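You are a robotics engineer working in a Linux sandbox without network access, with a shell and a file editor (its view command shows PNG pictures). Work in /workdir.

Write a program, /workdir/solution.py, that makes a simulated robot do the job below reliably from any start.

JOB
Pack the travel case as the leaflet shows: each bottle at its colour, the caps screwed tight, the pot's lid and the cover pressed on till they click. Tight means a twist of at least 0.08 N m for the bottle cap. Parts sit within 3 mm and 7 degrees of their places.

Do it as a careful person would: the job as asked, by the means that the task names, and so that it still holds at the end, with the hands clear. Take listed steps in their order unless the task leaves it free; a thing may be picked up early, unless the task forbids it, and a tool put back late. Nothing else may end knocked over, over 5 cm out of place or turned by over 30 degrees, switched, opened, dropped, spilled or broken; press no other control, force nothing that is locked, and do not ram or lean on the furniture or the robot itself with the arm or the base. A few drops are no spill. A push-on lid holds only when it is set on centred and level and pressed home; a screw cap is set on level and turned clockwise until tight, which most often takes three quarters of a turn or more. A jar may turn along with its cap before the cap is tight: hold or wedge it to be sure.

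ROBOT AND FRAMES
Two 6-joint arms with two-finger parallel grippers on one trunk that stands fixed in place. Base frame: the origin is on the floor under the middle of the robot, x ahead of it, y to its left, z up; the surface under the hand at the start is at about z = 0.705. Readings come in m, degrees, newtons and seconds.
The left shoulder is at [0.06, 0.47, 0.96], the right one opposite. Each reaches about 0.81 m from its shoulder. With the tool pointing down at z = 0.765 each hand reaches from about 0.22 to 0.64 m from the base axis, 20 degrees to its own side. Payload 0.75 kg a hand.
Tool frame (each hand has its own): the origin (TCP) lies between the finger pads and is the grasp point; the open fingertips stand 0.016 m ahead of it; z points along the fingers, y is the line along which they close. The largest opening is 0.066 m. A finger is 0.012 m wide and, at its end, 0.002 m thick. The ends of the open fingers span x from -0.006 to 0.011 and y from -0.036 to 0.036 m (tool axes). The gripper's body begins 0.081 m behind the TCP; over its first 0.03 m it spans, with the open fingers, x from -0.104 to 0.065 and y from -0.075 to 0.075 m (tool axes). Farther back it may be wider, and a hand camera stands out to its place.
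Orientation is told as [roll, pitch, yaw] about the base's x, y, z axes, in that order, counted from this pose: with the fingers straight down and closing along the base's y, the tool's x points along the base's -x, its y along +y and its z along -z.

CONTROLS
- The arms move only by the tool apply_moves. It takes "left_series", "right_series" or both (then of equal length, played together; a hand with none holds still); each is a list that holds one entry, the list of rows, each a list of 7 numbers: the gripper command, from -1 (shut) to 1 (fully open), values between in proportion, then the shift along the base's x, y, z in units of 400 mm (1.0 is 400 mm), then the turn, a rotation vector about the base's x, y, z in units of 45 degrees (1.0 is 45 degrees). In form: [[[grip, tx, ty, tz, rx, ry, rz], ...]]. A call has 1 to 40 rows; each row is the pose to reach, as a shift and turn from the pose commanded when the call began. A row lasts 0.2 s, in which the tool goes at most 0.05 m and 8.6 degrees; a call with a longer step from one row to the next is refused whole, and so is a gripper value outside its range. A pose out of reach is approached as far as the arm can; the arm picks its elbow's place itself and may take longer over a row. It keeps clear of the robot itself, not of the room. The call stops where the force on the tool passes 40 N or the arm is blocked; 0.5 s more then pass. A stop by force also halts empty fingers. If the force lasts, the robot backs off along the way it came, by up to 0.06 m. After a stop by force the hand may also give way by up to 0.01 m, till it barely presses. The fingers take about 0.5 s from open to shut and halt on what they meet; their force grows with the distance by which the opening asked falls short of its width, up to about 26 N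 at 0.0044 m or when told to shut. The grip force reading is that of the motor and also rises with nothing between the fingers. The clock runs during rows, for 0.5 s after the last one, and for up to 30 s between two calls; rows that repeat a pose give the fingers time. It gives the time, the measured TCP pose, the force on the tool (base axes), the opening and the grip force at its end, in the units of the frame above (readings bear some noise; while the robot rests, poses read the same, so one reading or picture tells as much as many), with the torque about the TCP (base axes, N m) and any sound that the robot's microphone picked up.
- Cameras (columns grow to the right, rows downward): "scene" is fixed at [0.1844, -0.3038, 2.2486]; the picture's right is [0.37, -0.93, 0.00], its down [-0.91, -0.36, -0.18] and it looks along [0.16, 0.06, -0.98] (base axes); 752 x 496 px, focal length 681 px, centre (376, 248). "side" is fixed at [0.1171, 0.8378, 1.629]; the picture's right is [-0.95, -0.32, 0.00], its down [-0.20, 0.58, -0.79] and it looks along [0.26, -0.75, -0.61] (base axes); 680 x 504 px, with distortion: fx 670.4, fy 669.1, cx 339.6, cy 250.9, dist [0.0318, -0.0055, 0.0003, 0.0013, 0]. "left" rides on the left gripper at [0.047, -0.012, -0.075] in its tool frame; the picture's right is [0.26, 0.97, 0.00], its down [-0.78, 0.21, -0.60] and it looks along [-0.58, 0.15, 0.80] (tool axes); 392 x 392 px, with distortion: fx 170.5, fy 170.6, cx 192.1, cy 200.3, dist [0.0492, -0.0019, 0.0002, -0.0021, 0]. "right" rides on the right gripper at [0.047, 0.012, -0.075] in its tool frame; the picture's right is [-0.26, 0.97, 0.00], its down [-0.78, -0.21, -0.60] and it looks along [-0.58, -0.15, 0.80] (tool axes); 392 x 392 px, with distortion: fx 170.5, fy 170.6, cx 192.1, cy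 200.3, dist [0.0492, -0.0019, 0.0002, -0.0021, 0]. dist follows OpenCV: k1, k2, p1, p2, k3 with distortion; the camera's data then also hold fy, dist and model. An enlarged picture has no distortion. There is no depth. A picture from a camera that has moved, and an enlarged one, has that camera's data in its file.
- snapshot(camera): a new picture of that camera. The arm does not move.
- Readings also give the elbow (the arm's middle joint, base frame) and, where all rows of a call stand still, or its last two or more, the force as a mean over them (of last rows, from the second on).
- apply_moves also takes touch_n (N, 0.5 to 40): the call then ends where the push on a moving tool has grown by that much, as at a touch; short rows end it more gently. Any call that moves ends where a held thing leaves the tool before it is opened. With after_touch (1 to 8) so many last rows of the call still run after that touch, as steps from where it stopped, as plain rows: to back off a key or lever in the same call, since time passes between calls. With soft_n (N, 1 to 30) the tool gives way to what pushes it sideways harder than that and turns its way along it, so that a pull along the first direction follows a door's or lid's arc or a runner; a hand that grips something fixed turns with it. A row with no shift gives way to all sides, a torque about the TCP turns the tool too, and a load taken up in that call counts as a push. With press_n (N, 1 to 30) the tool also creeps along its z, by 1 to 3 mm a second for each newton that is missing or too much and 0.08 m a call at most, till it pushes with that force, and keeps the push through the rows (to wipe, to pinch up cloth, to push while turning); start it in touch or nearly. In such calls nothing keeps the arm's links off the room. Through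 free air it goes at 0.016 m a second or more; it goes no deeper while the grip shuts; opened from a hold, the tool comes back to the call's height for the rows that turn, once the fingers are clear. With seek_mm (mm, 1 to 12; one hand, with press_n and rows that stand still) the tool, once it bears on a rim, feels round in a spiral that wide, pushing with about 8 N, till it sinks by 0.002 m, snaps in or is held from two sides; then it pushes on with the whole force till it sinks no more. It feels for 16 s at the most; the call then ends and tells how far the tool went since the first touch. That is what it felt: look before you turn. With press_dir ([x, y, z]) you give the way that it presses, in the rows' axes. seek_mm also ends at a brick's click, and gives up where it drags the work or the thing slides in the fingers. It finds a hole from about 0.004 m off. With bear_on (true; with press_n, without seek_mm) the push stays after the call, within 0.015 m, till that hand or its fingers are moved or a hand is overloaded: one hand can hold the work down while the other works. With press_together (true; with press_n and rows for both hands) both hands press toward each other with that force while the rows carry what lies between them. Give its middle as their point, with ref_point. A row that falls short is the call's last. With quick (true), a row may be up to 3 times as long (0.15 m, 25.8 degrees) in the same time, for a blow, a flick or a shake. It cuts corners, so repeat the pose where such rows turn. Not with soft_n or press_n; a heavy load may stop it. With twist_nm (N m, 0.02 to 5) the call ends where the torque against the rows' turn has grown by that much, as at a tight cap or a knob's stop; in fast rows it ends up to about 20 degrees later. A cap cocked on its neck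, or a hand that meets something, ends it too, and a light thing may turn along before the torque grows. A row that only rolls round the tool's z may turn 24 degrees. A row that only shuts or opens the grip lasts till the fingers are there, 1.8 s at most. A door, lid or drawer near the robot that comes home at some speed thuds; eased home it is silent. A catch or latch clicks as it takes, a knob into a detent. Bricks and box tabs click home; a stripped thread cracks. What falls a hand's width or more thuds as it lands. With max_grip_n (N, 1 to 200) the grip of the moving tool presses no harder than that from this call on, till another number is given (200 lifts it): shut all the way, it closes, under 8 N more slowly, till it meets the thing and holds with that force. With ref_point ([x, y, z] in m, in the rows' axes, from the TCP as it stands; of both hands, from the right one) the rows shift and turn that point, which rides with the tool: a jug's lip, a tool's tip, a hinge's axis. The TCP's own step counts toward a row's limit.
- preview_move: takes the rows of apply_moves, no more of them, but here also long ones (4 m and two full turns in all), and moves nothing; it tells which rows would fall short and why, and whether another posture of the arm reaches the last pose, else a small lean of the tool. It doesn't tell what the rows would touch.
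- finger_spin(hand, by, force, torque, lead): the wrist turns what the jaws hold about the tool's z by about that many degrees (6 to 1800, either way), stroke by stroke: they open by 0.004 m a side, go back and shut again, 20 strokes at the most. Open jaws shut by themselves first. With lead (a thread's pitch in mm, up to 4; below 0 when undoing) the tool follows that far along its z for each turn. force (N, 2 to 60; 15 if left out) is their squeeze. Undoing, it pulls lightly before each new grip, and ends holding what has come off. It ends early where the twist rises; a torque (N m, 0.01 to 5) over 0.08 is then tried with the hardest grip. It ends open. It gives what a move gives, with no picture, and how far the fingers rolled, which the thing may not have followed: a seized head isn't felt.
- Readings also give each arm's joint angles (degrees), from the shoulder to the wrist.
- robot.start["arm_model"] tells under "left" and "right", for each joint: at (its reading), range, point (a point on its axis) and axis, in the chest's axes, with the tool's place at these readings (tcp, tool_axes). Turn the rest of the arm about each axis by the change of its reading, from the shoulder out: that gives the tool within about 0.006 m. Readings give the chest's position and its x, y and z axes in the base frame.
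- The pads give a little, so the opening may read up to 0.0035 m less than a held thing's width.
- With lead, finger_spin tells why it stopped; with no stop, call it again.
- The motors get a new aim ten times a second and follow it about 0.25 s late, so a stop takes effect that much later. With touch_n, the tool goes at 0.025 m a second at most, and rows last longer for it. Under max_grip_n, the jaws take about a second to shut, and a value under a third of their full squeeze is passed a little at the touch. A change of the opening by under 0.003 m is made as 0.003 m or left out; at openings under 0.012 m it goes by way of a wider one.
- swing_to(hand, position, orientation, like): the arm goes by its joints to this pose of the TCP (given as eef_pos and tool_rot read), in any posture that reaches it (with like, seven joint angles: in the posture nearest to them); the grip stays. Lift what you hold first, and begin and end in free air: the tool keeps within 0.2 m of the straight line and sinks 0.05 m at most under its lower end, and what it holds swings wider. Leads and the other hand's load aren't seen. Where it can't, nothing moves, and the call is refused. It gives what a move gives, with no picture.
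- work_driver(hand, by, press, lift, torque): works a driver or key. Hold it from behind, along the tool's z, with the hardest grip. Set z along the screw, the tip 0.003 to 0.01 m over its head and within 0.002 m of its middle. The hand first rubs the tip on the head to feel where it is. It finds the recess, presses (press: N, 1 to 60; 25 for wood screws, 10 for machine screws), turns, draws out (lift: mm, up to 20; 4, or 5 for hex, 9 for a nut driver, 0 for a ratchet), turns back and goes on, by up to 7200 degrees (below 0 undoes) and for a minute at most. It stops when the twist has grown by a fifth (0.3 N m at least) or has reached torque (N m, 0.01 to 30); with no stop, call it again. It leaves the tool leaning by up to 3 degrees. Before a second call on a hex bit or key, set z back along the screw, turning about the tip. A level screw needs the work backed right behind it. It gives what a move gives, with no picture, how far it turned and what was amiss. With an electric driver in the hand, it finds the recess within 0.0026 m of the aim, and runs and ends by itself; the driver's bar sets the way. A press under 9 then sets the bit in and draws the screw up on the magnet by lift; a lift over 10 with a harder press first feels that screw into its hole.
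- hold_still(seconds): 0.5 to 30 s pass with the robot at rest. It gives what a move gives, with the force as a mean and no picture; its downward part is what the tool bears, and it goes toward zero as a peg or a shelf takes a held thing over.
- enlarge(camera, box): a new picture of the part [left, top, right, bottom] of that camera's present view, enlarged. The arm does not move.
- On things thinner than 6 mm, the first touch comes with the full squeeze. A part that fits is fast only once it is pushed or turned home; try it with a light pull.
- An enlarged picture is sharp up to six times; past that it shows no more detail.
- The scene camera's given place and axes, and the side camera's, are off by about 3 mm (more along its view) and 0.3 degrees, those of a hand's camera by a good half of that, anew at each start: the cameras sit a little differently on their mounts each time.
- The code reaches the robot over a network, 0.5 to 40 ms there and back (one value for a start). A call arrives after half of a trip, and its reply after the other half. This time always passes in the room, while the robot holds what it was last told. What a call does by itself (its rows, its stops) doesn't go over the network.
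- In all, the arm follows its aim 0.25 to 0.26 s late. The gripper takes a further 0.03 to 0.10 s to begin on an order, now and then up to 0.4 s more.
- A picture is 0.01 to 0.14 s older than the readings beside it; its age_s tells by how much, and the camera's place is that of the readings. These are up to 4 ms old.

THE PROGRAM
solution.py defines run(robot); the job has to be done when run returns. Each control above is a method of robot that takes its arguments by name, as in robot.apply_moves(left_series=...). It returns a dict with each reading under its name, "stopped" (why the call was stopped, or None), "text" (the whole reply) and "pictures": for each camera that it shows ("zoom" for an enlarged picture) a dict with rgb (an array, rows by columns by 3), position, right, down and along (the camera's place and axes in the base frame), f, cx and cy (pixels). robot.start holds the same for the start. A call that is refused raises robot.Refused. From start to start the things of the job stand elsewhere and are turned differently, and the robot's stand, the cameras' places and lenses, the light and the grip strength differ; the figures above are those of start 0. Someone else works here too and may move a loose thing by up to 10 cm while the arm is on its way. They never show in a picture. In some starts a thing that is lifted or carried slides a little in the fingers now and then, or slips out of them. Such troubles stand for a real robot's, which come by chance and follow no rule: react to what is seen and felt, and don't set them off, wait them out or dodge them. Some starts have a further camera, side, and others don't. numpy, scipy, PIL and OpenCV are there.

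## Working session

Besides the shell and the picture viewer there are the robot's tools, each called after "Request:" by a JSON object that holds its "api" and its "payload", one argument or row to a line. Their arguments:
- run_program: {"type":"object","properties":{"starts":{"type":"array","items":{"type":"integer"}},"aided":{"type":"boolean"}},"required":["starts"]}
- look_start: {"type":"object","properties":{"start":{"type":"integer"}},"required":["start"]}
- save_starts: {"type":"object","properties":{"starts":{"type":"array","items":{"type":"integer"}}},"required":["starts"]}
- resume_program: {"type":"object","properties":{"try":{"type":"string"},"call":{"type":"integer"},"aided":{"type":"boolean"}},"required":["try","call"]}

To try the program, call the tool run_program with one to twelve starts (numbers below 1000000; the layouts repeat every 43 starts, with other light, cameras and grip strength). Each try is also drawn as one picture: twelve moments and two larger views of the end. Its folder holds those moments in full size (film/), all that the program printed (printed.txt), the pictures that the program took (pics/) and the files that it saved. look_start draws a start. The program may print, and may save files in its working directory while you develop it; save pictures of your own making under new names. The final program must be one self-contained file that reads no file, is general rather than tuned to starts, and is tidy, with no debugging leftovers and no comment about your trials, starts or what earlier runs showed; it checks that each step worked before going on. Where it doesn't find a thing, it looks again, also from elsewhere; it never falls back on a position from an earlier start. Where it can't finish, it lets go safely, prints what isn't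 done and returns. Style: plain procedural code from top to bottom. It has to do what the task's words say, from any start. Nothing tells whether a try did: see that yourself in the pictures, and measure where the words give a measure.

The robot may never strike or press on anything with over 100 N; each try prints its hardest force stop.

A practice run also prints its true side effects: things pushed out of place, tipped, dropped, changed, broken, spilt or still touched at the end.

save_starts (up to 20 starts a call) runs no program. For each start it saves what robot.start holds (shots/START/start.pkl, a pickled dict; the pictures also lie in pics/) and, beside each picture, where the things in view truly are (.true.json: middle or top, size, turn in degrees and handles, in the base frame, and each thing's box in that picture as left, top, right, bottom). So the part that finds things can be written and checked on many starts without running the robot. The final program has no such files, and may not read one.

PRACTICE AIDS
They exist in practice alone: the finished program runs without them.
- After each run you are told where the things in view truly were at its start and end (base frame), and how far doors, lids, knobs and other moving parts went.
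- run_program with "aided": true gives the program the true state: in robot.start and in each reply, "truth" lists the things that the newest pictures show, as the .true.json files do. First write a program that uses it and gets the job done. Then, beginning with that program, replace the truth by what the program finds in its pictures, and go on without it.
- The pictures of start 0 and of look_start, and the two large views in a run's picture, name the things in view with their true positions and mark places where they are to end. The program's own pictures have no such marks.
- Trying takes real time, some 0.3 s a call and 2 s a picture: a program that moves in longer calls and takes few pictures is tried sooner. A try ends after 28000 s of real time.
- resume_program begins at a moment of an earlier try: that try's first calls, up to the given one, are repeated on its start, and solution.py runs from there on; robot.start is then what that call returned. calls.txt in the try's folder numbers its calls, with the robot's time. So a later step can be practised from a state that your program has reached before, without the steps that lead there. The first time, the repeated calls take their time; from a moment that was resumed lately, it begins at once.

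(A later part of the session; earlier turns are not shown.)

```bash
cd /workdir; cat src/c_vision.py src/e_route.py src/f_calib.py
```

```text
# ---------------------------------------------------------------- seeing

# Hue angle, its tolerance and the least saturation, in the plane of log(R/G) and log(B/G).
HUES = {"blue": (125, 30, 0.30), "pink": (20, 26, 0.25), "purple": (66, 23, 0.22),
        "yellow": (-82, 17, 0.55), "orange": (-50, 18, 0.5), "green": (-148, 31, 0.35)}


def view_from(picture, arm=None):
    """A picture without distortion and its camera; a hand's camera is put where the calibration has it."""
    image, f = picture["rgb"].astype(np.float32), picture["f"]
    centre = np.array([picture["cx"], picture["cy"]]) - 0.5
    if "dist" in picture:
        lens = np.array([[f, 0, centre[0]], [0, picture["fy"], centre[1]], [0, 0, 1]])
        f *= 1 + max(0, picture["dist"][0]) * (norm(centre) / f) ** 2 * 0.8
        plain = np.array([[f, 0, centre[0]], [0, f, centre[1]], [0, 0, 1]])
        maps = cv2.initUndistortRectifyMap(lens, np.array(picture["dist"]), None, plain, image.shape[1::-1], cv2.CV_32FC1)
        image = np.clip(cv2.remap(image, *maps, cv2.INTER_CUBIC, borderMode=cv2.BORDER_REPLICATE), 0, 255)
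    axes = Rotation.from_matrix(np.array([picture[k] for k in ("right", "down", "along")]).T).as_matrix()
    view = Record(image=image, f=f, centre=centre, p=np.array(picture["position"], float), R=axes, fingers=[],
                  lens=(picture["f"], picture.get("dist", [0])[0]))
    if arm:
        mount_camera(view, arm)
    else:
        view.p += world.scene_shift
    return view


def mount_camera(view, arm):
    p, R = tool(arm)
    view.p, view.R, view.fingers = p + R @ arm.mount[0], R @ arm.mount[1], fingers(p, R, arm.width)


def project(view, points):
    local = (points - view.p) @ view.R
    return view.centre + view.f * local[..., :2] / np.maximum(local[..., 2:], 1e-3)


def sample(image, pixels):
    flat = pixels.astype(np.float32).reshape(-1, pixels.shape[-2], 2)
    found = cv2.remap(image, flat[..., 0], flat[..., 1], cv2.INTER_LINEAR)
    return found.reshape(pixels.shape[:-1] + image.shape[2:])


def in_sight(view, points, blockers, margin=0.002):
    pixels, size = project(view, points), np.array(view.image.shape[1::-1])
    seen = ((points - view.p) @ view.R[:, 2] > 0.02) & (pixels > 3).all(1) & (pixels < size - 4).all(1)
    for thing in blockers:
        if seen.any():
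            seen[seen] = ~hides(thing, view.p, points[seen], margin)
    return seen


def ramp(value, low, high):
    return np.clip((value - low) / (high - low), 0, 1)


def likeness(rgb, colour):
    """How well pixels fit a colour, from 0 to 1."""
    logs = np.log(rgb + 4)
    red, blue = logs[..., 0] - logs[..., 1], logs[..., 2] - logs[..., 1]
    strength = np.hypot(red, blue)
    if colour not in HUES:
        return ramp(strength, 0.42, 0.3)
    hue, tolerance, least = HUES[colour]
    off = (np.degrees(np.arctan2(blue, red)) - hue + 180) % 360 - 180
    return np.exp(-(off / tolerance) ** 4) * ramp(strength, 0.65 * least, 1.25 * least)


def edge_likeness(inner, outer, colour):
    """How well the colours on both sides of an edge fit the outline of a thing."""
    if colour in HUES:
        return np.clip(likeness(inner, colour) - 0.8 * likeness(outer, colour), 0, 1)
    brighter = np.log((inner.sum(-1) + 12) / (outer.sum(-1) + 12))
    if colour == "white":
        return likeness(inner, colour) * (0.6 + 0.4 * ramp(brighter, 0.02, 0.4))
    if colour == "dark":
        return likeness(inner, colour) * ramp(-brighter, 0.02, 0.4)
    return np.ones(brighter.shape)


def contour(view, corners):
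    """Points along the outline of the corners' hull, and the outward normals in the picture."""
    pixels = project(view, corners)
    order = cv2.convexHull(pixels.astype(np.float32), returnPoints=False)[:, 0]
    order = np.r_[order, order[0]]
    steps = np.diff(pixels[order], axis=0)
    run = np.r_[0, np.cumsum(norm(steps))]
    along = np.linspace(0, run[-1], int(np.clip(run[-1] / 4, 24, 240)), endpoint=False)
    i = np.searchsorted(run, along, "right") - 1
    share = ((along - run[i]) / norm(steps)[i])[:, None]
    return corners[order[i]] * (1 - share) + corners[order[i + 1]] * share, steps[i, ::-1] * [1, -1] / norm(steps)[i, None]


def outlines(thing, close=False):
    """The hulls whose outlines show in a picture, each with its colour. Seen close, a cap's rounded edge is none."""
    hulls = [(part.corners, thing.colour) for part in thing.pieces]
    if thing.kind == "case":
        hulls = [(np.vstack([corners for corners, _ in hulls]), "blue")]
        for colour in ("pink", "yellow", "green"):
            for y in (-0.0214, 0.0214):
                x = PLACES[colour]
                hulls.append((plate(x - 0.014, x + 0.014, y - 0.00225, y + 0.00225, CASE_TOP), colour))
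    elif thing.kind == "cap" and not close:
        hulls.append((ring(0.012, 0.0177), "white"))
    elif thing.kind == "cover":
        hulls[1] = (hulls[1][0], "blue")
    elif thing.kind == "leaflet":
        hulls = [(SHEET, "white")]
    elif thing.kind == "finger":
        hulls = hulls[:1]
    return [(placed(thing, corners), colour) for corners, colour in hulls]


def find_edges(view, points, normals, colour, reach):
    """For each outline point, how many pixels outward the best edge lies (nan where there is none)."""
    steps = np.arange(-reach - 3, reach + 3.01, 0.5)
    across = project(view, points)[:, None] + steps[:, None] * normals[:, None]
    rgb = sum(sample(view.image, across + k * normals[:, None, ::-1] * [1, -1]) for k in (-1, 0, 1)) / 3
    count = len(steps) - 12
    inner, outer = (sum(rgb[:, k:k + count] for k in ks) / 4 for ks in (range(4), range(9, 13)))
    contrast = norm(rgb[:, 8:-4] - rgb[:, 4:-8]) / (norm(inner + outer) / 2 + 20)
    score = contrast / (contrast + 0.1) * edge_likeness(inner, outer, colour) * np.exp(-0.5 * (steps[6:-6] / reach) ** 2)
    before, here, after = contrast[:, :-2], contrast[:, 1:-1], contrast[:, 2:]
    score = score[:, 1:-1] * ((here >= before) & (here >= after) & (here > 0.04))
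    best = np.arange(len(points)), score.argmax(1)
    fine = 0.25 * (before - after)[best] / ((before - 2 * here + after)[best] - 1e-9)
    return np.where(score[best] > 0.08, steps[7:-7][best[1]] + fine, np.nan)


def measure(view, thing, blockers, reach):
    """The visible outline points, their pixel offsets and how these change as a point moves."""
    found = [np.zeros((0, 7))]
    for corners, colour in outlines(thing, view.f / norm(thing.p - view.p) > 3200):
        points, normals = contour(view, corners)
        seen = in_sight(view, points, blockers)
        if thing.kind == "finger":
            seen &= (points - thing.p) @ thing.R[:, 2] > -0.025
        elif thing.kind in ("bottle", "pot"):
            seen &= ~hides(thing, view.p, 2 * points - view.p, -0.0003)
        if seen.any():
            points, normals = points[seen], normals[seen]
            local = (points - view.p) @ view.R
            slope = np.c_[normals, -(normals * local[:, :2]).sum(1) / local[:, 2]] * view.f / local[:, 2:]
            found.append(np.c_[points, slope @ view.R.T, find_edges(view, points, normals, colour, reach)])
    found = np.vstack(found)
    return found[:, :3], found[:, 3:6], found[:, 6]


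def shifted(thing, twist, pivot):
    R = turn(twist[3:])
    return moved(thing, pivot + twist[:3] + R @ (thing.p - pivot), R @ thing.R)


def align(views, things, pivot, spread, reaches, others=(), start=(0, 0, 0, 0, 0, 0)):
    """The shift and turn about the pivot that lays the things' outlines on the edges in the views.

    Also gives its information matrix, and how many outline points fit of how many in sight.
    """
    twist, prior = np.array(start, float), np.linalg.inv(spread)
    for reach in reaches:
        trial = [shifted(thing, twist, pivot) for thing in things]
        rows, offsets = [], []
        for view in views:
            for thing in trial:
                blockers = [t for t in [*trial, *others, *view.fingers]
                            if t is not thing and t.kind != "board" and thing.kind != "finger"]
                points, slope, offset = measure(view, thing, blockers, reach)
                rows.append(np.c_[slope, np.cross(points - pivot - twist[:3], slope)])
                offsets.append(offset)
        rows, offsets = np.vstack(rows), np.hstack(offsets)
        in_view, rows, offsets = len(offsets), rows[~np.isnan(offsets)], offsets[~np.isnan(offsets)]
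        step, error = np.zeros(6), np.maximum(0.25, 0.0002 * norm(rows[:, :3]))
        for scale in np.array([4, 2, 1, 1, 1]) * max(reach / 3, 0.8):
            weight = 1 / (1 + ((offsets - rows @ step) / scale) ** 2) ** 2 / error ** 2 / max(1, len(offsets) / 10)
            information = rows.T @ (rows * weight[:, None]) + prior
            step = np.linalg.solve(information, rows.T @ (weight * offsets) - prior @ twist)
        twist = twist + step
    fitting = (abs(offsets - rows @ step) < np.maximum(1.2, 2 * error)).sum()
    return Record(twist=twist, information=information, fitting=fitting, in_view=in_view)


def spread_of(shift, spin, axes=np.eye(3)):
    """A covariance from standard deviations (m, degrees) along the given axes."""
    frame = np.kron(np.eye(2), axes)
    return frame @ np.diag(np.r_[np.broadcast_to(shift, 3), np.radians(np.broadcast_to(spin, 3))] ** 2) @ frame.T


def snapshot(camera):
    reply = world.robot.snapshot(camera=camera)
    return view_from(reply["pictures"][camera], world.arms.get(camera))


def close_up(camera, points):
    """An enlarged view that holds the points, or None where the camera is not turned to them."""
    view, arm = world.cameras[camera], world.arms.get(camera)
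    if arm:
        mount_camera(view, arm)
    rays = (project(view, points) - view.centre) / view.f
    rays *= 1 + view.lens[1] * np.minimum(norm(rays), 2)[:, None] ** 2
    size = np.array(view.image.shape[1::-1])
    pixels = np.clip(view.centre + view.lens[0] * rays, 0, size)
    if np.ptp(pixels, axis=0).min() < 2:
        return None
    least = max(1 / 6, 0.0002 * view.f / norm(points.mean(0) - view.p))
    span = size * np.clip((np.ptp(pixels, axis=0) / size).max(), least, 1)
    corner = np.clip((pixels.min(0) + pixels.max(0) - span) / 2, 0, size - span)
    box = [int(round(value)) for value in (*corner, *(corner + span))]
    reply = world.robot.enlarge(camera=camera, box=box)
    return view_from(reply["pictures"]["zoom"], arm)


def corners_of(thing, margin=0.0):
    corners = np.vstack([part.corners for part in thing.pieces])
    low, high = corners.min(0) - margin, corners.max(0) + margin
    return placed(thing, np.vstack([plate(low[0], high[0], low[1], high[1], z) for z in (low[2], high[2])]))


def middle(thing):
    return corners_of(thing).mean(0)


def others_than(*things):
    return [t for t in world.things.values() if all(t is not thing for thing in things)]


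def refit(view, thing, spread, doubt, others, pivot=None):
    """Fits a thing to a view, searching `doubt` metres round its outline. Gives the thing and the share that fits."""
    pivot = middle(thing) if pivot is None else pivot
    reach = int(np.clip(doubt * view.f / norm(pivot - view.p), 3, 40))
    reaches = [r for r in (reach, reach // 2, reach // 4) if r > 4] + [4, 3, 3]
    fit = align([view], [thing], pivot, spread, reaches, others)
    return shifted(thing, fit.twist, pivot), fit.fitting / max(fit.in_view, 30)

# ---------------------------------------------------------------- keeping clear

def hand_points(arm, q, width):
    """Points on the surface of the hand and along the underside of the forearm."""
    p, R = tool(arm, q)
    blade = FINGER_SKIN + [0, width / 2, 0]
    places = chain(arm, q)[3]
    forearm = np.linspace(places[2], places[3], 10) - 0.04 * UP
    return np.vstack([np.vstack([blade, blade * [1, -1, 1], PALM_SKIN]) @ R.T + p, forearm])


def clearance(points, obstacles, floor=True):
    """The least room round the points, up to 0.04 m. The table and the board may be neared a little more."""
    room = min(0.04, points[:, 2].min() - TABLE_Z + 0.004) if floor else 0.04
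    for thing in obstacles:
        if thing.kind == "board" and not floor:
            continue
        corners = corners_of(thing, 0.04)
        near = points[((points > corners.min(0)) & (points < corners.max(0))).all(1)]
        if len(near):
            room = min(room, distance(thing, near).min() + {"board": 0.004, "leaflet": -0.006}.get(thing.kind, 0))
    return room


def obstacles(held):
    """What a hand that grips this thing has to keep clear of."""
    return [t for t in others_than(held) if not (t.packed and held and held.kind == "case")]


def held_pose(arm, q=None):
    p, R = tool(arm, q)
    return moved(arm.held, p + R @ arm.hold[0], R @ arm.hold[1])


def room_at(arm, q):
    """The room round the hand, as it is now, and round what it holds."""
    points = hand_points(arm, q, arm.width)
    if arm.held:
        points = np.vstack([points, placed(held_pose(arm, q), SKINS[arm.held.kind])])
    return clearance(points, obstacles(arm.held))


def joint_steps(q0, q1):
    return list(np.linspace(q0, q1, int(abs(q1 - q0).max() / 0.12) + 2)[1:])


def way_up(arm, q, height):
    """A free way from these joint readings up to a height, or None. Where it must, the hand also draws in or back."""
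    p, R = tool(arm, q)
    if height <= p[2] + 1e-6:
        return [q]
    needed = min(0.006, room_at(arm, q) - 0.001)
    inward = (arm.shoulder - p) * [1, 1, 0] / norm((arm.shoulder - p)[:2])
    for aside in (0, 0.02 * inward, 0.05 * inward, -0.04 * R[:, 2], 0.1 * inward, -0.08 * R[:, 2], [0.05, 0, 0]):
        way = line(arm, (p, R), (p + (height - p[2]) * UP + aside, R), 0.02)
        if way and all(room_at(arm, step) > needed for step in way):
            return [q] + way
    return None


def free_way(arm, start, goal):
    """Joint readings that lead from start to goal, as low as there is room."""
    top = max(tool(arm, start)[0][2], tool(arm, goal)[0][2])
    for needed in (0.02, 0.01):
        for height in [0, top] + [z for z in (0.82, 0.85, 0.88, 0.92, 0.97, 1.04, 1.12) if z > top]:
            up, down = (way_up(arm, q, height) or way_up(arm, q, min(height, 0.85)) for q in (start, goal))
            if not (up and down):
                continue
            first, last = up[-1], down[-1]
            high = np.r_[(first[0] + last[0]) / 2, np.radians([-5, 70]), (first[3:] + last[3:]) / 2]
            for stops in ([], [np.r_[last[:3], first[3:]]], [np.r_[first[:3], last[3:]]], *([[high]] if height > 1 else [])):
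                stops = [first, *stops, last]
                across = [q for pair in zip(stops, stops[1:]) for q in joint_steps(*pair)]
                if all(room_at(arm, q) > needed for q in across):
                    return up[1:] + across + down[-2::-1]
    raise Trouble(f"no free way for the {arm.name} arm")


def travel(arm, goal):
    """Moves through free air to these joint readings."""
    if goal is None:
        raise Trouble(f"out of reach of the {arm.name} arm")
    regain_track(arm)
    way = free_way(arm, arm.goal, goal)
    way = [q for last, q in zip([arm.goal] + way, way) if abs(q - last).max() > 1e-6] or [goal]
    if abs(goal - arm.goal)[:3].max() > 0.2:
        arm.trim = np.zeros(6)
    if not follow(arm, way):
        raise Trouble(f"the {arm.name} arm was stopped on its way")


def glide(arm, p, R, pace=0.012, **options):
    """Moves the tool straight to a pose."""
    way = line(arm, tool(arm, arm.goal), (p, R), pace * 0.8)
    if way is None:
        raise Trouble(f"out of reach of the {arm.name} arm")
    return follow(arm, way, **options)


def rise(arm, height, pace=0.012):
    p, R = tool(arm, arm.goal)
    return glide(arm, p + height * UP, R, pace)


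def park(arm):
    """Draws the arm back to where it hides nothing from the fixed cameras."""
    R = about(2, 0.4 * arm.side)
    goal = joints(arm, arm.shoulder + R @ [0.25, 0, 0.19], R @ DOWN)
    if abs(goal - arm.goal).max() > 0.1:
        travel(arm, goal)

# ---------------------------------------------------------------- calibrating the arms
# arm.error holds six joint offsets and the shift of the arm against the map.

ERROR_SPREAD = np.diag(np.r_[np.radians([1, 1, 1, 2.5, 2.5, 2.5]), 0.01, 0.01, 0.001] ** 2)


def calibrate_mount(arm, views):
    """Finds where the camera sits on the hand from the outlines of the fingers."""
    views = [moved(view, *arm.mount) for view in views]
    fit = align(views, fingers(np.zeros(3), np.eye(3), arm.width), np.zeros(3), spread_of(0.002, 0.01), (8, 5, 3, 2))
    if fit.fitting > 0.5 * fit.in_view:
        arm.mount = arm.mount[0] - fit.twist[:3], arm.mount[1]


def rough_turn(view, things, pivot):
    """The turn of the map about the pivot that best matches its colours and the board's rim to the view."""
    angles = np.radians(np.arange(-7.5, 7.6, 1.5))
    turns = np.stack(np.meshgrid(angles, angles, angles), -1).reshape(-1, 3)
    matrices = turn(turns).transpose(0, 2, 1)
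    score = np.zeros(len(turns))
    for thing in things:
        points, _ = contour(view, placed(thing, thing.pieces[0].corners))
        if thing.kind == "board":
            corners = placed(thing, plate(-0.26, 0.26, -0.16, 0.16, 0))
            points = np.linspace(corners, np.roll(corners, 1, 0), 20).reshape(-1, 3)
            points = points[in_sight(view, points, view.fingers, 0.008)]
            light = cv2.GaussianBlur(np.log(view.image.sum(2) + 12), (0, 0), 1.5)
            if len(points):
                inner, outer = (sample(light, project(view, (thing.p + k * (points - thing.p) - pivot) @ matrices + pivot))
                                for k in (0.96, 1.04))
                score += np.clip(2 * (outer - inner), 0, 1).sum(1)
        elif thing.colour in HUES:
            points = (0.7 * points + 0.3 * points.mean(0))[::3]
            points = points[in_sight(view, points, view.fingers, 0.008)]
            chart = cv2.GaussianBlur(likeness(view.image, thing.colour), (0, 0), 2.5)
            if len(points):
                score += sample(chart, project(view, (points - pivot) @ matrices + pivot)).sum(1)
    return turns[score.argmax()]


def calibrate_joints(arm, view, things):
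    """Improves the joint offsets by one view of the mapped things (a Kalman step)."""
    mount_camera(view, arm)
    p, _, J, _ = chain(arm, arm.q + arm.error[:6])
    p, effect = p + arm.error[6:], -np.c_[J, np.eye(6, 3)]
    spread = effect @ arm.spread @ effect.T + spread_of(0.0007, 0.25)
    rough = np.zeros(6)
    if np.trace(spread[3:, 3:]) > np.radians(2) ** 2:
        rough[3:] = rough_turn(view, things, view.p)
        rough[:3] = np.cross(rough[3:], p - view.p)
    fit = align([view], things, p, spread, (8, 5, 3, 2), start=rough)
    if fit.fitting < max(60, 0.4 * fit.in_view):
        return False
    gain = arm.spread @ effect.T @ np.linalg.inv(spread)
    arm.error += gain @ fit.twist
    arm.spread = arm.spread - gain @ (spread - np.linalg.inv(fit.information)) @ gain.T
    return True


def look_down(arm, place, yaw, lean=0.0, height=0.95):
    """Takes the hand over a place, or as near to it as it reaches, its camera facing along the yaw."""
    out = (place - arm.shoulder) * [1, 1, 0]
    p = (arm.shoulder + out * min(1, 0.54 / norm(out))) * [1, 1, 0] + height * UP
    q = joints(arm, p, about(2, yaw) @ about(1, lean) @ DOWN)
    if q is None or room_at(arm, q) < 0.03:
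        return False
    travel(arm, q)
    return True


def calibrate(arm):
    """Looks at the board from several sides until the hand's true pose is known."""
    board, views, good = world.things["board"], [], 0
    things = [thing for thing in world.things.values() if thing.kind not in ("cover", "leaflet", "deck")]
    for x, y, yaw, lean in ((-0.1, 0.12, 0, 0), (-0.06, 0, 70, 0), (0, 0.16, -80, 10), (0.08, 0.08, -160, 0),
                            (-0.12, 0.02, -30, -12), (0, 0.1, 30, 0), (-0.05, 0.1, -110, 0), (0, 0, 0, 10)):
        if not look_down(arm, board.p + [x, y * arm.side, 0], np.radians(yaw) * arm.side, np.radians(lean), 0.95):
            continue
        views.append(snapshot(arm.name))
        calibrate_mount(arm, views)
        good += calibrate_joints(arm, views[-1], things)
        if good == 5:
            break
    if good < 3:
        raise Trouble(f"the {arm.name} arm could not be calibrated")
```

```bash
cd /workdir; cat src/g_find.py src/h_plan.py
```

```text
# ---------------------------------------------------------------- finding things

LEVEL, ON_SIDE, ON_FACE, OVERTURNED = np.eye(3), about(0, np.pi / 2), about(1, np.pi / 2), about(1, np.pi)
ROUND = ("bottle", "cap", "pot", "lid")
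ASKEW = about(1, 0.4)
RESTS = {"bottle": [LEVEL, ON_FACE], "cap": [LEVEL, ASKEW, ON_FACE], "pot": [LEVEL, ON_FACE, OVERTURNED],
         "lid": [LEVEL, ON_FACE], "soap": [LEVEL, ON_SIDE, ON_FACE], "cover": [LEVEL, ON_SIDE]}
KIT = {"case": ("case", "blue"), "cover": ("cover", "clear"), "pink bottle": ("bottle", "pink"),
       "yellow bottle": ("bottle", "yellow"), "green bottle": ("bottle", "green"), "soap": ("soap", "purple"),
       "lid": ("lid", "orange"), "pot": ("pot", "white"),
       "pink cap": ("cap", "white"), "yellow cap": ("cap", "white"), "green cap": ("cap", "white")}
TABLE = np.array([0.47, 0, TABLE_Z]), np.array([0.3, 0.55])    # middle and half size of the searched area
# Over the board: the foot of a packed thing, where it first meets its place, and where it waits above it.
SEAT = {"bottle": 0.006, "cap": 0.072, "pot": 0.018, "lid": 0.046, "soap": 0.010, "cover": 0.018}
MOUTH = {"bottle": CASE_TOP, "cap": 0.084, "pot": CASE_TOP, "lid": 0.054, "soap": CASE_TOP, "cover": CASE_TOP}
HOVER = {"bottle": 0.055, "cap": 0.129, "pot": 0.055, "lid": 0.105, "soap": 0.055, "cover": 0.102}


def seat(name):
    """The thing of this name as it sits in the packed case."""
    case, (kind, colour) = world.things["case"], KIT[name]
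    x = {"pot": PLACES["orange"], "cover": 0}.get(kind, PLACES.get(name.split()[0], PLACES.get(colour)))
    return new_thing(kind, colour, placed(case, np.array([x, 0, SEAT[kind]])), case.R)


def enter(name, thing):
    """Puts a thing on the map; what is packed goes along with the case."""
    world.things[name] = thing
    for other, content in list(world.things.items()) if name == "case" else ():
        if content.packed:
            world.things[other] = packed(other)


def packed(name):
    return Record(**{**vars(seat(name)), "packed": True})


def grid(half, gap):
    x, y = (np.arange(-(size // gap), size // gap + 0.5) * gap for size in np.broadcast_to(half, 2))
    return np.stack(np.meshgrid(x, y, 0), -1).reshape(-1, 3)


def over_board(points, margin=0.0):
    board = world.things.get("board")
    return board is None or (abs((points - board.p) @ board.R)[..., :2] < np.array([0.26, 0.16]) - margin).all(-1)


def mark(thing):
    """The point by which a thing is searched: its middle, or the cover's handle."""
    return placed(thing, np.array([0, 0, 0.089])) if thing.kind == "cover" else middle(thing)


def grounded(thing):
    """The thing raised or lowered so that it lies on the board or the table."""
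    if thing.kind == "board":
        return moved(thing, np.r_[thing.p[:2], BOARD_Z], thing.R)
    points = placed(thing, np.vstack([part.corners for part in thing.pieces]))
    floor = BOARD_Z if over_board(middle(thing)) else TABLE_Z
    return moved(thing, thing.p + (floor - points[:, 2].min()) * UP, thing.R)


def stood(thing, R, place):
    thing = moved(thing, np.zeros(3), R)
    return grounded(moved(thing, place - mark(thing), R))


def scan(view, thing, shifts, gap):
    """How well the thing's outline suits the view at each shift, give or take the gap."""
    total, count = np.zeros(len(shifts)), 0
    gap = gap * view.f / norm(thing.p - view.p)
    for corners, colour in outlines(thing):
        points, normals = contour(view, corners)
        points, normals = points[::len(points) // 32 + 1], normals[::len(points) // 32 + 1]
        pixels = project(view, points)
        depth = np.minimum(gap, 0.8 * ((pixels - pixels.mean(0)) * normals).sum(1))[:, None]
        pixels = project(view, points + shifts[:, None])
        inner, outer = sample(view.image, pixels - depth * normals), sample(view.image, pixels + gap * normals)
        contrast = norm(inner - outer) / (norm(inner + outer) / 2 + 20)
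        weight = np.ptp(corners, axis=0).max() ** 0.5
        total += weight * (contrast / (contrast + 0.1) * edge_likeness(inner, outer, colour)).mean(1)
        count += weight
    return total / count


def promise(view, thing, scale):
    """A chart of the view that is over 0.25 where the thing's mark may lie. Scale: pixels to the metre."""
    def blurred(chart, metres):
        return cv2.GaussianBlur(chart, (0, 0), metres * scale)

    logs = np.log(view.image + 8)
    if thing.colour in HUES:
        return blurred(likeness(view.image, thing.colour), 0.012 if thing.kind == "case" else 0.003)
    if thing.kind == "cover":
        return 6 * (blurred(logs[..., 2] - logs[..., 0], 0.003) - blurred(logs[..., 2] - logs[..., 0], 0.012))
    if thing.kind == "board":
        return np.ones_like(logs[..., 0])
    detail = abs(blurred(logs[..., 1], 0.001) - blurred(logs[..., 1], 0.003))
    return 25 * blurred(np.minimum(detail, 0.04), 0.008) * likeness(blurred(view.image, 0.003), "white")


def guesses(view, thing, others, area):
    """Resting poses of the thing that suit the view, with their scores, and the spacing of those tried."""
    size = np.ptp(corners_of(moved(thing, thing.p, LEVEL)), axis=0).max()
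    gap = max(0.0035, size / 42)
    chart = promise(view, thing, view.f / norm(area[0] - view.p))
    blockers = [t for t in [*others, *view.fingers] if t.kind in ("deck", "leaflet", "finger")]
    found = []
    for cell in area[0] + grid(area[1] + 13 * gap, 27 * gap):
        for rest in RESTS.get(thing.kind, [LEVEL]):
            shifts = grid(13.5 * gap, gap)
            marks = mark(stood(thing, rest, cell)) + shifts
            keep = in_sight(view, marks, blockers) & (sample(chart, project(view, marks)) > 0.25)
            keep &= (abs(marks - area[0])[:, :2] < area[1]).all(1)
            for other in others if thing.kind != "board" else ():
                keep[keep] = distance(other, marks[keep]) > 0.002
            shifts = shifts[keep]
            upright = thing.kind in ROUND and abs(rest[2, 2]) > 0.99
            halves = (0,) if upright or thing.kind in ("board", "soap") else (0, np.pi)
            for half in halves if len(shifts) else ():
                yaws = [0] if upright else half + np.linspace(0, np.pi, int(size / gap), endpoint=False)
                scores = np.array([scan(view, stood(thing, about(2, yaw) @ rest, cell), shifts, gap) for yaw in yaws])
                i, j = np.unravel_index(scores.argmax(), scores.shape)
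                found.append((scores[i, j], stood(thing, about(2, yaws[i]) @ rest, cell + shifts[j])))
    return sorted(found, key=lambda pair: -pair[0]), gap


def askew(thing):
    return abs(thing.R[2]).max() < 0.998 and not (thing.kind in ROUND and abs(thing.R[2, 2]) < 0.06)


def fit_resting(view, thing, doubt, others):
    """Fits a thing that lies flat; lets it lean or lie higher only if that fits clearly better."""
    size = np.ptp(corners_of(thing), axis=0).max()
    yaw = 0.01 if thing.kind in ROUND and abs(thing.R[2, 2]) > 0.999 else np.degrees(2 * doubt / size)
    height = 0.015 if thing.kind == "board" else 0.0008
    flat, share = refit(view, thing, spread_of([doubt, doubt, height], [0.01, 0.01, yaw]), doubt, others)
    if askew(thing) or share < 0.8 and not thing.packed and thing.kind not in ("board", "case"):
        free, better = refit(view, flat, spread_of(0.003, np.degrees(0.005 / size)), 0.003, others)
        if askew(thing) or better > share + 0.15:
            return free, better - 0.1
    return flat, share


def search(camera, view, thing, others, area):
    """Searches a view for a thing and checks the best guesses in enlarged pictures. Gives it or None."""
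    found, gap = guesses(view, thing, others, area)
    if camera == "scene":
        refuted = [middle(wrong) for wrong in world.refuted if wrong.kind == thing.kind]
        found = [pair for pair in found if all(norm(middle(pair[1]) - place) > 0.015 for place in refuted)]
    best, best_score, best_share = None, 0, 0.5
    for score, guess in found[:8]:
        if score < max(0.12, 0.7 * best_score):
            break
        close = close_up(camera, corners_of(guess, 3 * gap))
        if close:
            guess, share = fit_resting(close, guess, 1.5 * gap, others)
            share -= 0.08 * (guess.R[2, 2] < 0.7 and thing.kind != "cover")
            log('   guess', thing.kind, '%.2f %.2f' % (score, share), middle(guess) * 1e3, guess.R[2, 2].round(2))  #D
            if share > best_share:
                best, best_score, best_share = guess, score, share
                best.share = share
    return best


def find_leaflet(view):
    """Finds the leaflet on its stand beside the board, by its print. The start picture shows what an arm hides."""
    place = world.things["board"].p * [1, 1, 0] + [0, -0.5, TABLE_Z]
    scale = view.f / norm(place - view.p)
    view.image = np.maximum(view.image, world.cameras["scene"].image)
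    light = np.log(view.image.sum(2) + 24)
    paper = cv2.morphologyEx(light, cv2.MORPH_CLOSE, np.ones((int(0.02 * scale) | 1,) * 2))
    ink = ramp(paper - light, 0.1, 0.4) * ramp(paper - np.percentile(paper, 90), -0.6, -0.3)
    ink = np.minimum(cv2.GaussianBlur(ink.astype(np.float32), (0, 0), 0.006 * scale), 0.15)
    spots = grid(1.25, 0.1)
    sign = 1.0 * (abs(spots).max(1) < 0.95) - (abs(spots).max(1) > 1.05)
    spots = SHEET.mean(0) + spots[:, :2] @ (SHEET[[2, 1]] - SHEET[0]) / 2
    places, turns = place + grid(0.15, 0.008), [about(2, yaw) for yaw in np.radians(np.arange(-135, -75, 3))]
    scores = np.array([sample(ink, project(view, spots @ R.T + places[:, None])) @ sign for R in turns])
    i, j = np.unravel_index(scores.argmax(), scores.shape)
    leaflet = new_thing("leaflet", "white", places[j], turns[i])
    if scores.max() > 10:
        world.things["leaflet"] = refit(view, leaflet, spread_of([0.01, 0.01, 0.0003], [0.01, 0.01, 3]), 0.012, [])[0]


def overview(area):
    return close_up("scene", area[0] + plate(*np.outer(area[1] + 0.05, [-1, 1]).ravel(), 0.03))


def round_board():
    return world.things["board"].p + [0, 0.06, 0], np.array([0.21, 0.37])


def map_table():
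    """Finds the board and the leaflet. The board's known size tells the scene camera's true height."""
    view, fixed = overview(TABLE), others_than()
    case = search("scene", view, new_thing(*KIT["case"], TABLE[0], LEVEL), fixed, TABLE)
    for area in ([(case.p, 0.12)] if case else []) + [TABLE]:
        board = search("scene", view, new_thing("board", "dark", TABLE[0], LEVEL), fixed, area)
        if board:
            world.scene_shift = (BOARD_Z - board.p[2]) * UP
            world.things["board"] = grounded(board)
            return find_leaflet(snapshot("scene"))
    raise Trouble("the board was not found")


def search_scene(names):
    """Searches the scene camera's view for these things: round the board, then on the whole table."""
    for area in (round_board(), TABLE):
        view = overview(area) if names else None
        for name in list(names):
            others = others_than(world.things.get(name))
            thing = search("scene", view, new_thing(*KIT[name], area[0], LEVEL), others, area)
            if thing:
                enter(name, thing)
                names = [other for other in names if other != name]


def search_by_hand(names):
    """Takes the hands' cameras over the table till these things are found."""
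    for x, y in ((-0.12, -0.15), (0.08, -0.15), (-0.12, 0.08), (0.08, 0.1), (-0.12, 0.3), (0.08, 0.33), (0, -0.33)):
        place = world.things["board"].p + [x, y, 0]
        arm, area = world.arms["left" if place[1] > 0 else "right"], (place, 0.14)
        names = [name for name in names if name not in world.things]
        park(world.arms["right" if place[1] > 0 else "left"])
        if names and look_down(arm, place, 0, 0, 1.0):
            view = close_up(arm.name, place + plate(-0.17, 0.17, -0.17, 0.17, 0.02))
            for name in names:
                thing = search(arm.name, view, new_thing(*KIT[name], place, LEVEL), others_than(), area)
                if thing and thing.share > 0.6:
                    enter(name, thing)
    park(arm)


def survey():
    """Brings the map up to date: things may have been moved, or have slipped."""
    for arm in world.arms.values():
        park(arm)
    view, lost = overview(round_board()), [name for name in KIT if name not in world.things]
    for name, thing in list(world.things.items()):
        if name in KIT and not thing.packed:
            found, share = fit_resting(view, thing, 0.006, others_than(thing))
            if share < 0.55:
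                lost.append(name)
            elif norm(middle(found) - middle(thing)) > 0.003 and not askew(found):
                enter(name, found)
            log('   survey', name, '%.2f' % share, (middle(found) - middle(thing)) * 1e3) if share < .6 or norm(middle(found) - middle(thing)) > 0.003 else 0  #D
    log('SURVEY', lost); dump('survey', view, [t for n, t in world.things.items() if n in KIT])  #D
    search_scene(lost)


# ---------------------------------------------------------------- planning
# A thing goes to its goal in one move, or by way of rests on the board where it changes hands or grip.

def both_ways(*angles):
    return sorted({sign * angle for angle in angles for sign in (1, -1)})


# Point on the thing, turn of the jaws from the thing's y, width there, and the tool's leans from the thing's top.
ANY_LEAN = both_ways(0, 15, 30, 45, 60, 75, 90, 105, 120, 135)
GRIPS = {
    "bottle": [((0, 0, 0.047), 0, 0.032, ANY_LEAN)],
    "cap": [((0, 0, 0.0125), 0, 0.025, [0]), ((0, 0, 0.010), 0, 0.025, ANY_LEAN[:9] + ANY_LEAN[10:])],
    "pot": [((0, 0, 0.022), 0, 0.038, ANY_LEAN)],
    "lid": [((0, 0, 0.0085), 0, 0.038, ANY_LEAN)],
    "soap": [((0, 0, 0.043), 0, 0.036, ANY_LEAN), ((0, 0, 0.043), 90, 0.022, ANY_LEAN)],
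    "case": [((x, 0, 0.026), 0, 0.0485, both_ways(0, 15, 30, 40)) for x in (0, -0.03, 0.03)],
    "cover": [((0, 0, 0.0905), 0, 0.014, both_ways(0, 15, 30, 40)),
              ((0, 0, 0.0905), 90, 0.05, both_ways(30, 45, 60, 70, 80, 90))]
    + [((x, -0.012, 0.007), 90 * side, 0.002, [lean * side for lean in (122, 132, 142)])
       for x in (-0.103, 0.103) for side in (1, -1)],
}
LIFT, BACK_OFF, SCREW_REACH = 0.025, 0.05, 0.565
HAND_CORNERS = np.vstack([part.corners for part in PALM])


def grips(kind):
    """The grips on a kind of thing; each has as many tool poses (in the thing's frame) as the thing has like sides."""
    copies = np.array([about(2, angle) for angle in np.radians(np.arange(0, 360, 15 if kind in ROUND else 180))])
    found = []
    for point, yaw, width, leans in GRIPS[kind]:
        for lean in leans:
            R = about(2, np.radians(yaw)) @ about(1, np.radians(lean)) @ DOWN
            p = point - R @ (PINCH + [0 if kind == "cap" else 0.002, 0, 0])
            packs = lean == 0 if kind == "cap" else abs(lean) <= 45 and (yaw == 0 or kind != "cover")
            cost = (lean if lean > 0 else -2 * lean) / 40 if packs else np.inf
            extra = {"case": 20 * abs(point[0]), "cover": 3 if width < 0.005 else 3 * ramp(abs(lean), 60, 90)}.get(kind, 0)
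            for R, p in [(R, p)] + [(R * [-1, -1, 1], p + 0.004 * R[:, 0])] * (kind == "case"):
                sides = copies[:1] if kind == "case" else copies
                found.append(Record(p=sides @ p, R=sides @ R, width=width, packing=cost,
                                    cost=2 + extra))
    return found


def strain(arm, p, R, lift):
    """How ill it suits the arm to come to these tool poses and to lift them; inf where it can't."""
    q = np.degrees(solve(arm, p, R))
    cost = (3 * ramp(q[..., 2], 55, 28) ** 2 + ramp(q[..., 4], 35, 12) + ramp(abs(q[..., 3]), 60, 170)
            + 2 * ramp(abs(q[..., 5]), 140, 170) + ramp(-R[..., 2, 2], 1, 0.5))
    for shift in (lift * UP, -BACK_OFF * R[..., 2]):
        other = np.degrees(solve(arm, p + shift, R))
        cost += ramp(other[..., 2], 40, 26) + 5 * ramp(abs(other - q).max(-1), 30, 90)
    cost[p[..., 2] + (R[..., 2, :] @ HAND_CORNERS.T).min(-1) < BOARD_Z + 0.006] = np.inf
    inside = ((q > np.degrees(LOW) + 6) & (q < np.degrees(HIGH) - 6)).all(-1)
    return np.where(inside & (cost < 9), cost, np.inf)


def jaw_room(arm, p, R, lift, opening, others):
    """The room round the hand at a grip, backed off from it and lifted."""
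    poses = [joints(arm, p + shift, R) for shift in (0, -BACK_OFF * R[:, 2], -BACK_OFF / 2 * R[:, 2], lift * UP)]
    if any(q is None for q in poses):
        return -1
    return min(clearance(hand_points(arm, q, opening), others) for q in poses)


def free_rests(thing, turns, gap, room):
    """The poses in which the thing can lie on the board with this much room round it."""
    board, others = world.things["board"], [t for t in obstacles(thing) if t.kind != "board"]
    places, rests = placed(board, grid([0.26, 0.16], gap)), []
    for R in turns:
        first = grounded(moved(thing, board.p - R @ middle(moved(thing, np.zeros(3), LEVEL)), R))
        corners = corners_of(first)
        edges = np.linspace(corners[:, None], corners[None], int(np.ptp(corners, axis=0).max() / 0.012) + 2)
        edges = np.unique((edges.reshape(-1, 3) / 0.008).round(), axis=0) * 0.008
        shifts = places - board.p
        shifts = shifts[over_board(corners + shifts[:, None], 0.004).all(1)]
        for other in others:
            near = distance(other, middle(first) + shifts) < norm(np.ptp(corners, axis=0)) / 2 + room
            near[near] = distance(other, edges + shifts[near][:, None]).min(1) < room
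            shifts = shifts[~near]
        rests += [moved(first, first.p + shift, R) for shift in shifts]
    return rests


def relays(thing):
    turns = [LEVEL]
    if thing.kind not in ROUND or thing.R[2, 2] < -0.5:
        rests = RESTS[thing.kind] if thing.kind not in ROUND else [ON_FACE]
        turns += [about(2, yaw) @ rest for rest in rests for yaw in np.radians(np.arange(0, 360, 20))]
    return free_rests(thing, turns, 0.03 if len(turns) == 1 or thing.kind == "cover" else 0.06, 0.02)


def plan(thing, goals, costs, packing):
    """The first move of the best way to one of the goals, or None."""
    poses = [thing, *goals, *(relays(thing) if packing else [])]
    ends, others = 1 + np.arange(len(goals)), obstacles(thing)
    ways = [(arm, grip) for arm in world.arms.values() for grip in grips(thing.kind)]
    lifts = np.full(len(poses), LIFT)
    if packing:
        lifts[ends] = HOVER[thing.kind] - SEAT[thing.kind]
    places, axes = np.array([pose.p for pose in poses])[:, None], np.array([pose.R for pose in poses])[:, None]
    table = np.zeros((len(poses), len(ways), len(ways[0][1].p)))
    for k, (arm, grip) in enumerate(ways):
        p, R = places + (axes @ grip.p[..., None])[..., 0], axes @ grip.R
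        table[:, k] = strain(arm, p, R, lifts[:, None, None]) + grip.cost
        if packing:
            table[ends, k] += grip.packing
        if packing and thing.kind == "cap":
            roll = np.nan_to_num(np.degrees(solve(arm, p[ends], R[ends]))[..., 5])
            table[ends, k] += np.where(roll < -45, ramp(roll, -150, -45), np.inf)
    table[ends] += np.reshape(costs, (-1, 1, 1))
    table[0] += np.random.default_rng(world.setbacks).random(table.shape[1:]) * min(2 * world.setbacks, 4)
    checked, best = np.zeros(table.shape, bool), table.min(2)

    def check(i, k, copy):
        arm, grip = ways[k]
        room = jaw_room(arm, placed(poses[i], grip.p[copy]), poses[i].R @ grip.R[copy], lifts[i], grip.width + 0.008, others)
        table[i, k, copy] += 3 * ramp(room, 0.012, 0.001) if room > 0.001 else np.inf
        checked[i, k, copy], best[i, k] = True, table[i, k].min()

    for _ in range(3000):
        reached, steps = np.r_[0, np.full(len(poses) - 1, np.inf)], []
        for _ in range(4 if packing else 1):
            holding = reached[:, None] + best
            holding[ends] = np.inf
            resting = holding.min(0) + best
            reached = resting.min(1)
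            steps.append((reached, resting.argmin(1), holding.argmin(0)))
        totals = np.array([step[0][ends] for step in steps])
        if packing and thing.kind == "cap" and askew(thing):
            totals[0] = np.inf
        if not np.isfinite(totals.min()):
            return None
        count, i = np.unravel_index(totals.argmin(), totals.shape)
        i, route = ends[i], []
        for _, way, source in steps[count::-1]:
            route, i = [(source[way[i]], way[i]), (i, way[i])] + route, source[way[i]]
        route = [(i, k, table[i, k].argmin()) for i, k in route]
        unchecked = [entry for entry in route if not checked[entry]]
        if not unchecked:
            (_, k, take), (i, _, put) = route[:2]
            arm, grip = ways[k]
            log('PLAN', thing.kind, '%.1f' % totals.min(), [(ways[k][0].name[0], int(k) % (len(ways) // 2), *(middle(poses[i])[:2] * 100).round().astype(int).tolist()) for i, k, _ in route[1::2]], checked.sum())  #D
            return Record(arm=arm, width=grip.width, take=(grip.p[take], grip.R[take]), goal=poses[i],
                          put=poses[i].R @ grip.R[put], last=i in ends)
        for entry in unchecked:
            check(*entry)
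    return None


def neck_reach(case):
    """How far the worst placed bottle's neck is from the nearer shoulder."""
    necks = placed(case, np.outer([PLACES[colour] for colour in ("pink", "yellow", "green")], [1, 0, 0]))
    return np.min([norm((necks - arm.shoulder)[:, :2]) for arm in world.arms.values()], axis=0).max()


def plan_shift(thing, cost_of):
    """The move of a thing to the free place on the board that costs least."""
    turns = [about(2, np.radians(yaw)) @ thing.R for yaw in both_ways(0, 12, 24, 45, 70, 90)]
    if thing.kind in ROUND and thing.R[2, 2] > 0.7:
        turns = [LEVEL]
    goals = free_rests(thing, turns, 0.008, 0.016)
    costs = np.array([cost_of(goal) + 3 * norm(turn_between(thing.R, goal.R)) for goal in goals])
    order = [i for i in costs.argsort()[:400] if np.isfinite(costs[i])]
    return plan(thing, [goals[i] for i in order], costs[order], False) if order else None


def plan_case():
    """The least move of the case that brings the bottles' necks under an upright hand."""
    def cost_of(goal):
        reach = neck_reach(goal)
        return 60 * norm(goal.p - case.p) + 1.5 * ramp(reach, SCREW_REACH - 0.025, SCREW_REACH) if reach < SCREW_REACH else np.inf

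    case = world.things["case"]
    return plan_shift(case, cost_of)


def plan_clearing(name):
    """Finds a thing that keeps the hand from this one, and a move that gets it out of the way."""
    thing, goal, everything = world.things[name], seat(name), world.things
    loose = [other for other in KIT if other != name and other in everything and not everything[other].packed]
    for other in sorted(loose, key=lambda other: distance(everything[other], middle(thing)))[:3]:
        world.things = {key: t for key, t in everything.items() if key != other and not (other == "case" and t.packed)}
        move = plan(thing, [goal], [0], True)
        world.things = everything
        if not move:
            continue
        q = joints(move.arm, placed(thing, move.take[0]), thing.R @ move.take[1])
        hand = hand_points(move.arm, q, FULL_OPEN)
        shadow = hand[hand[:, 2] < BOARD_Z + 0.15][::4] * [1, 1, 0] + (BOARD_Z + 0.005) * UP

        def cost_of(rest):
            room = distance(rest, shadow).min()
            if room < 0.02 or other == "case" and name != "cover" and neck_reach(rest) > SCREW_REACH:
                return np.inf
            return 20 * norm(rest.p - everything[other].p) + 5 * ramp(room, 0.07, 0.02)

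        move = plan_shift(everything[other], cost_of)
        if move:
            return other, move
    return name, None
```

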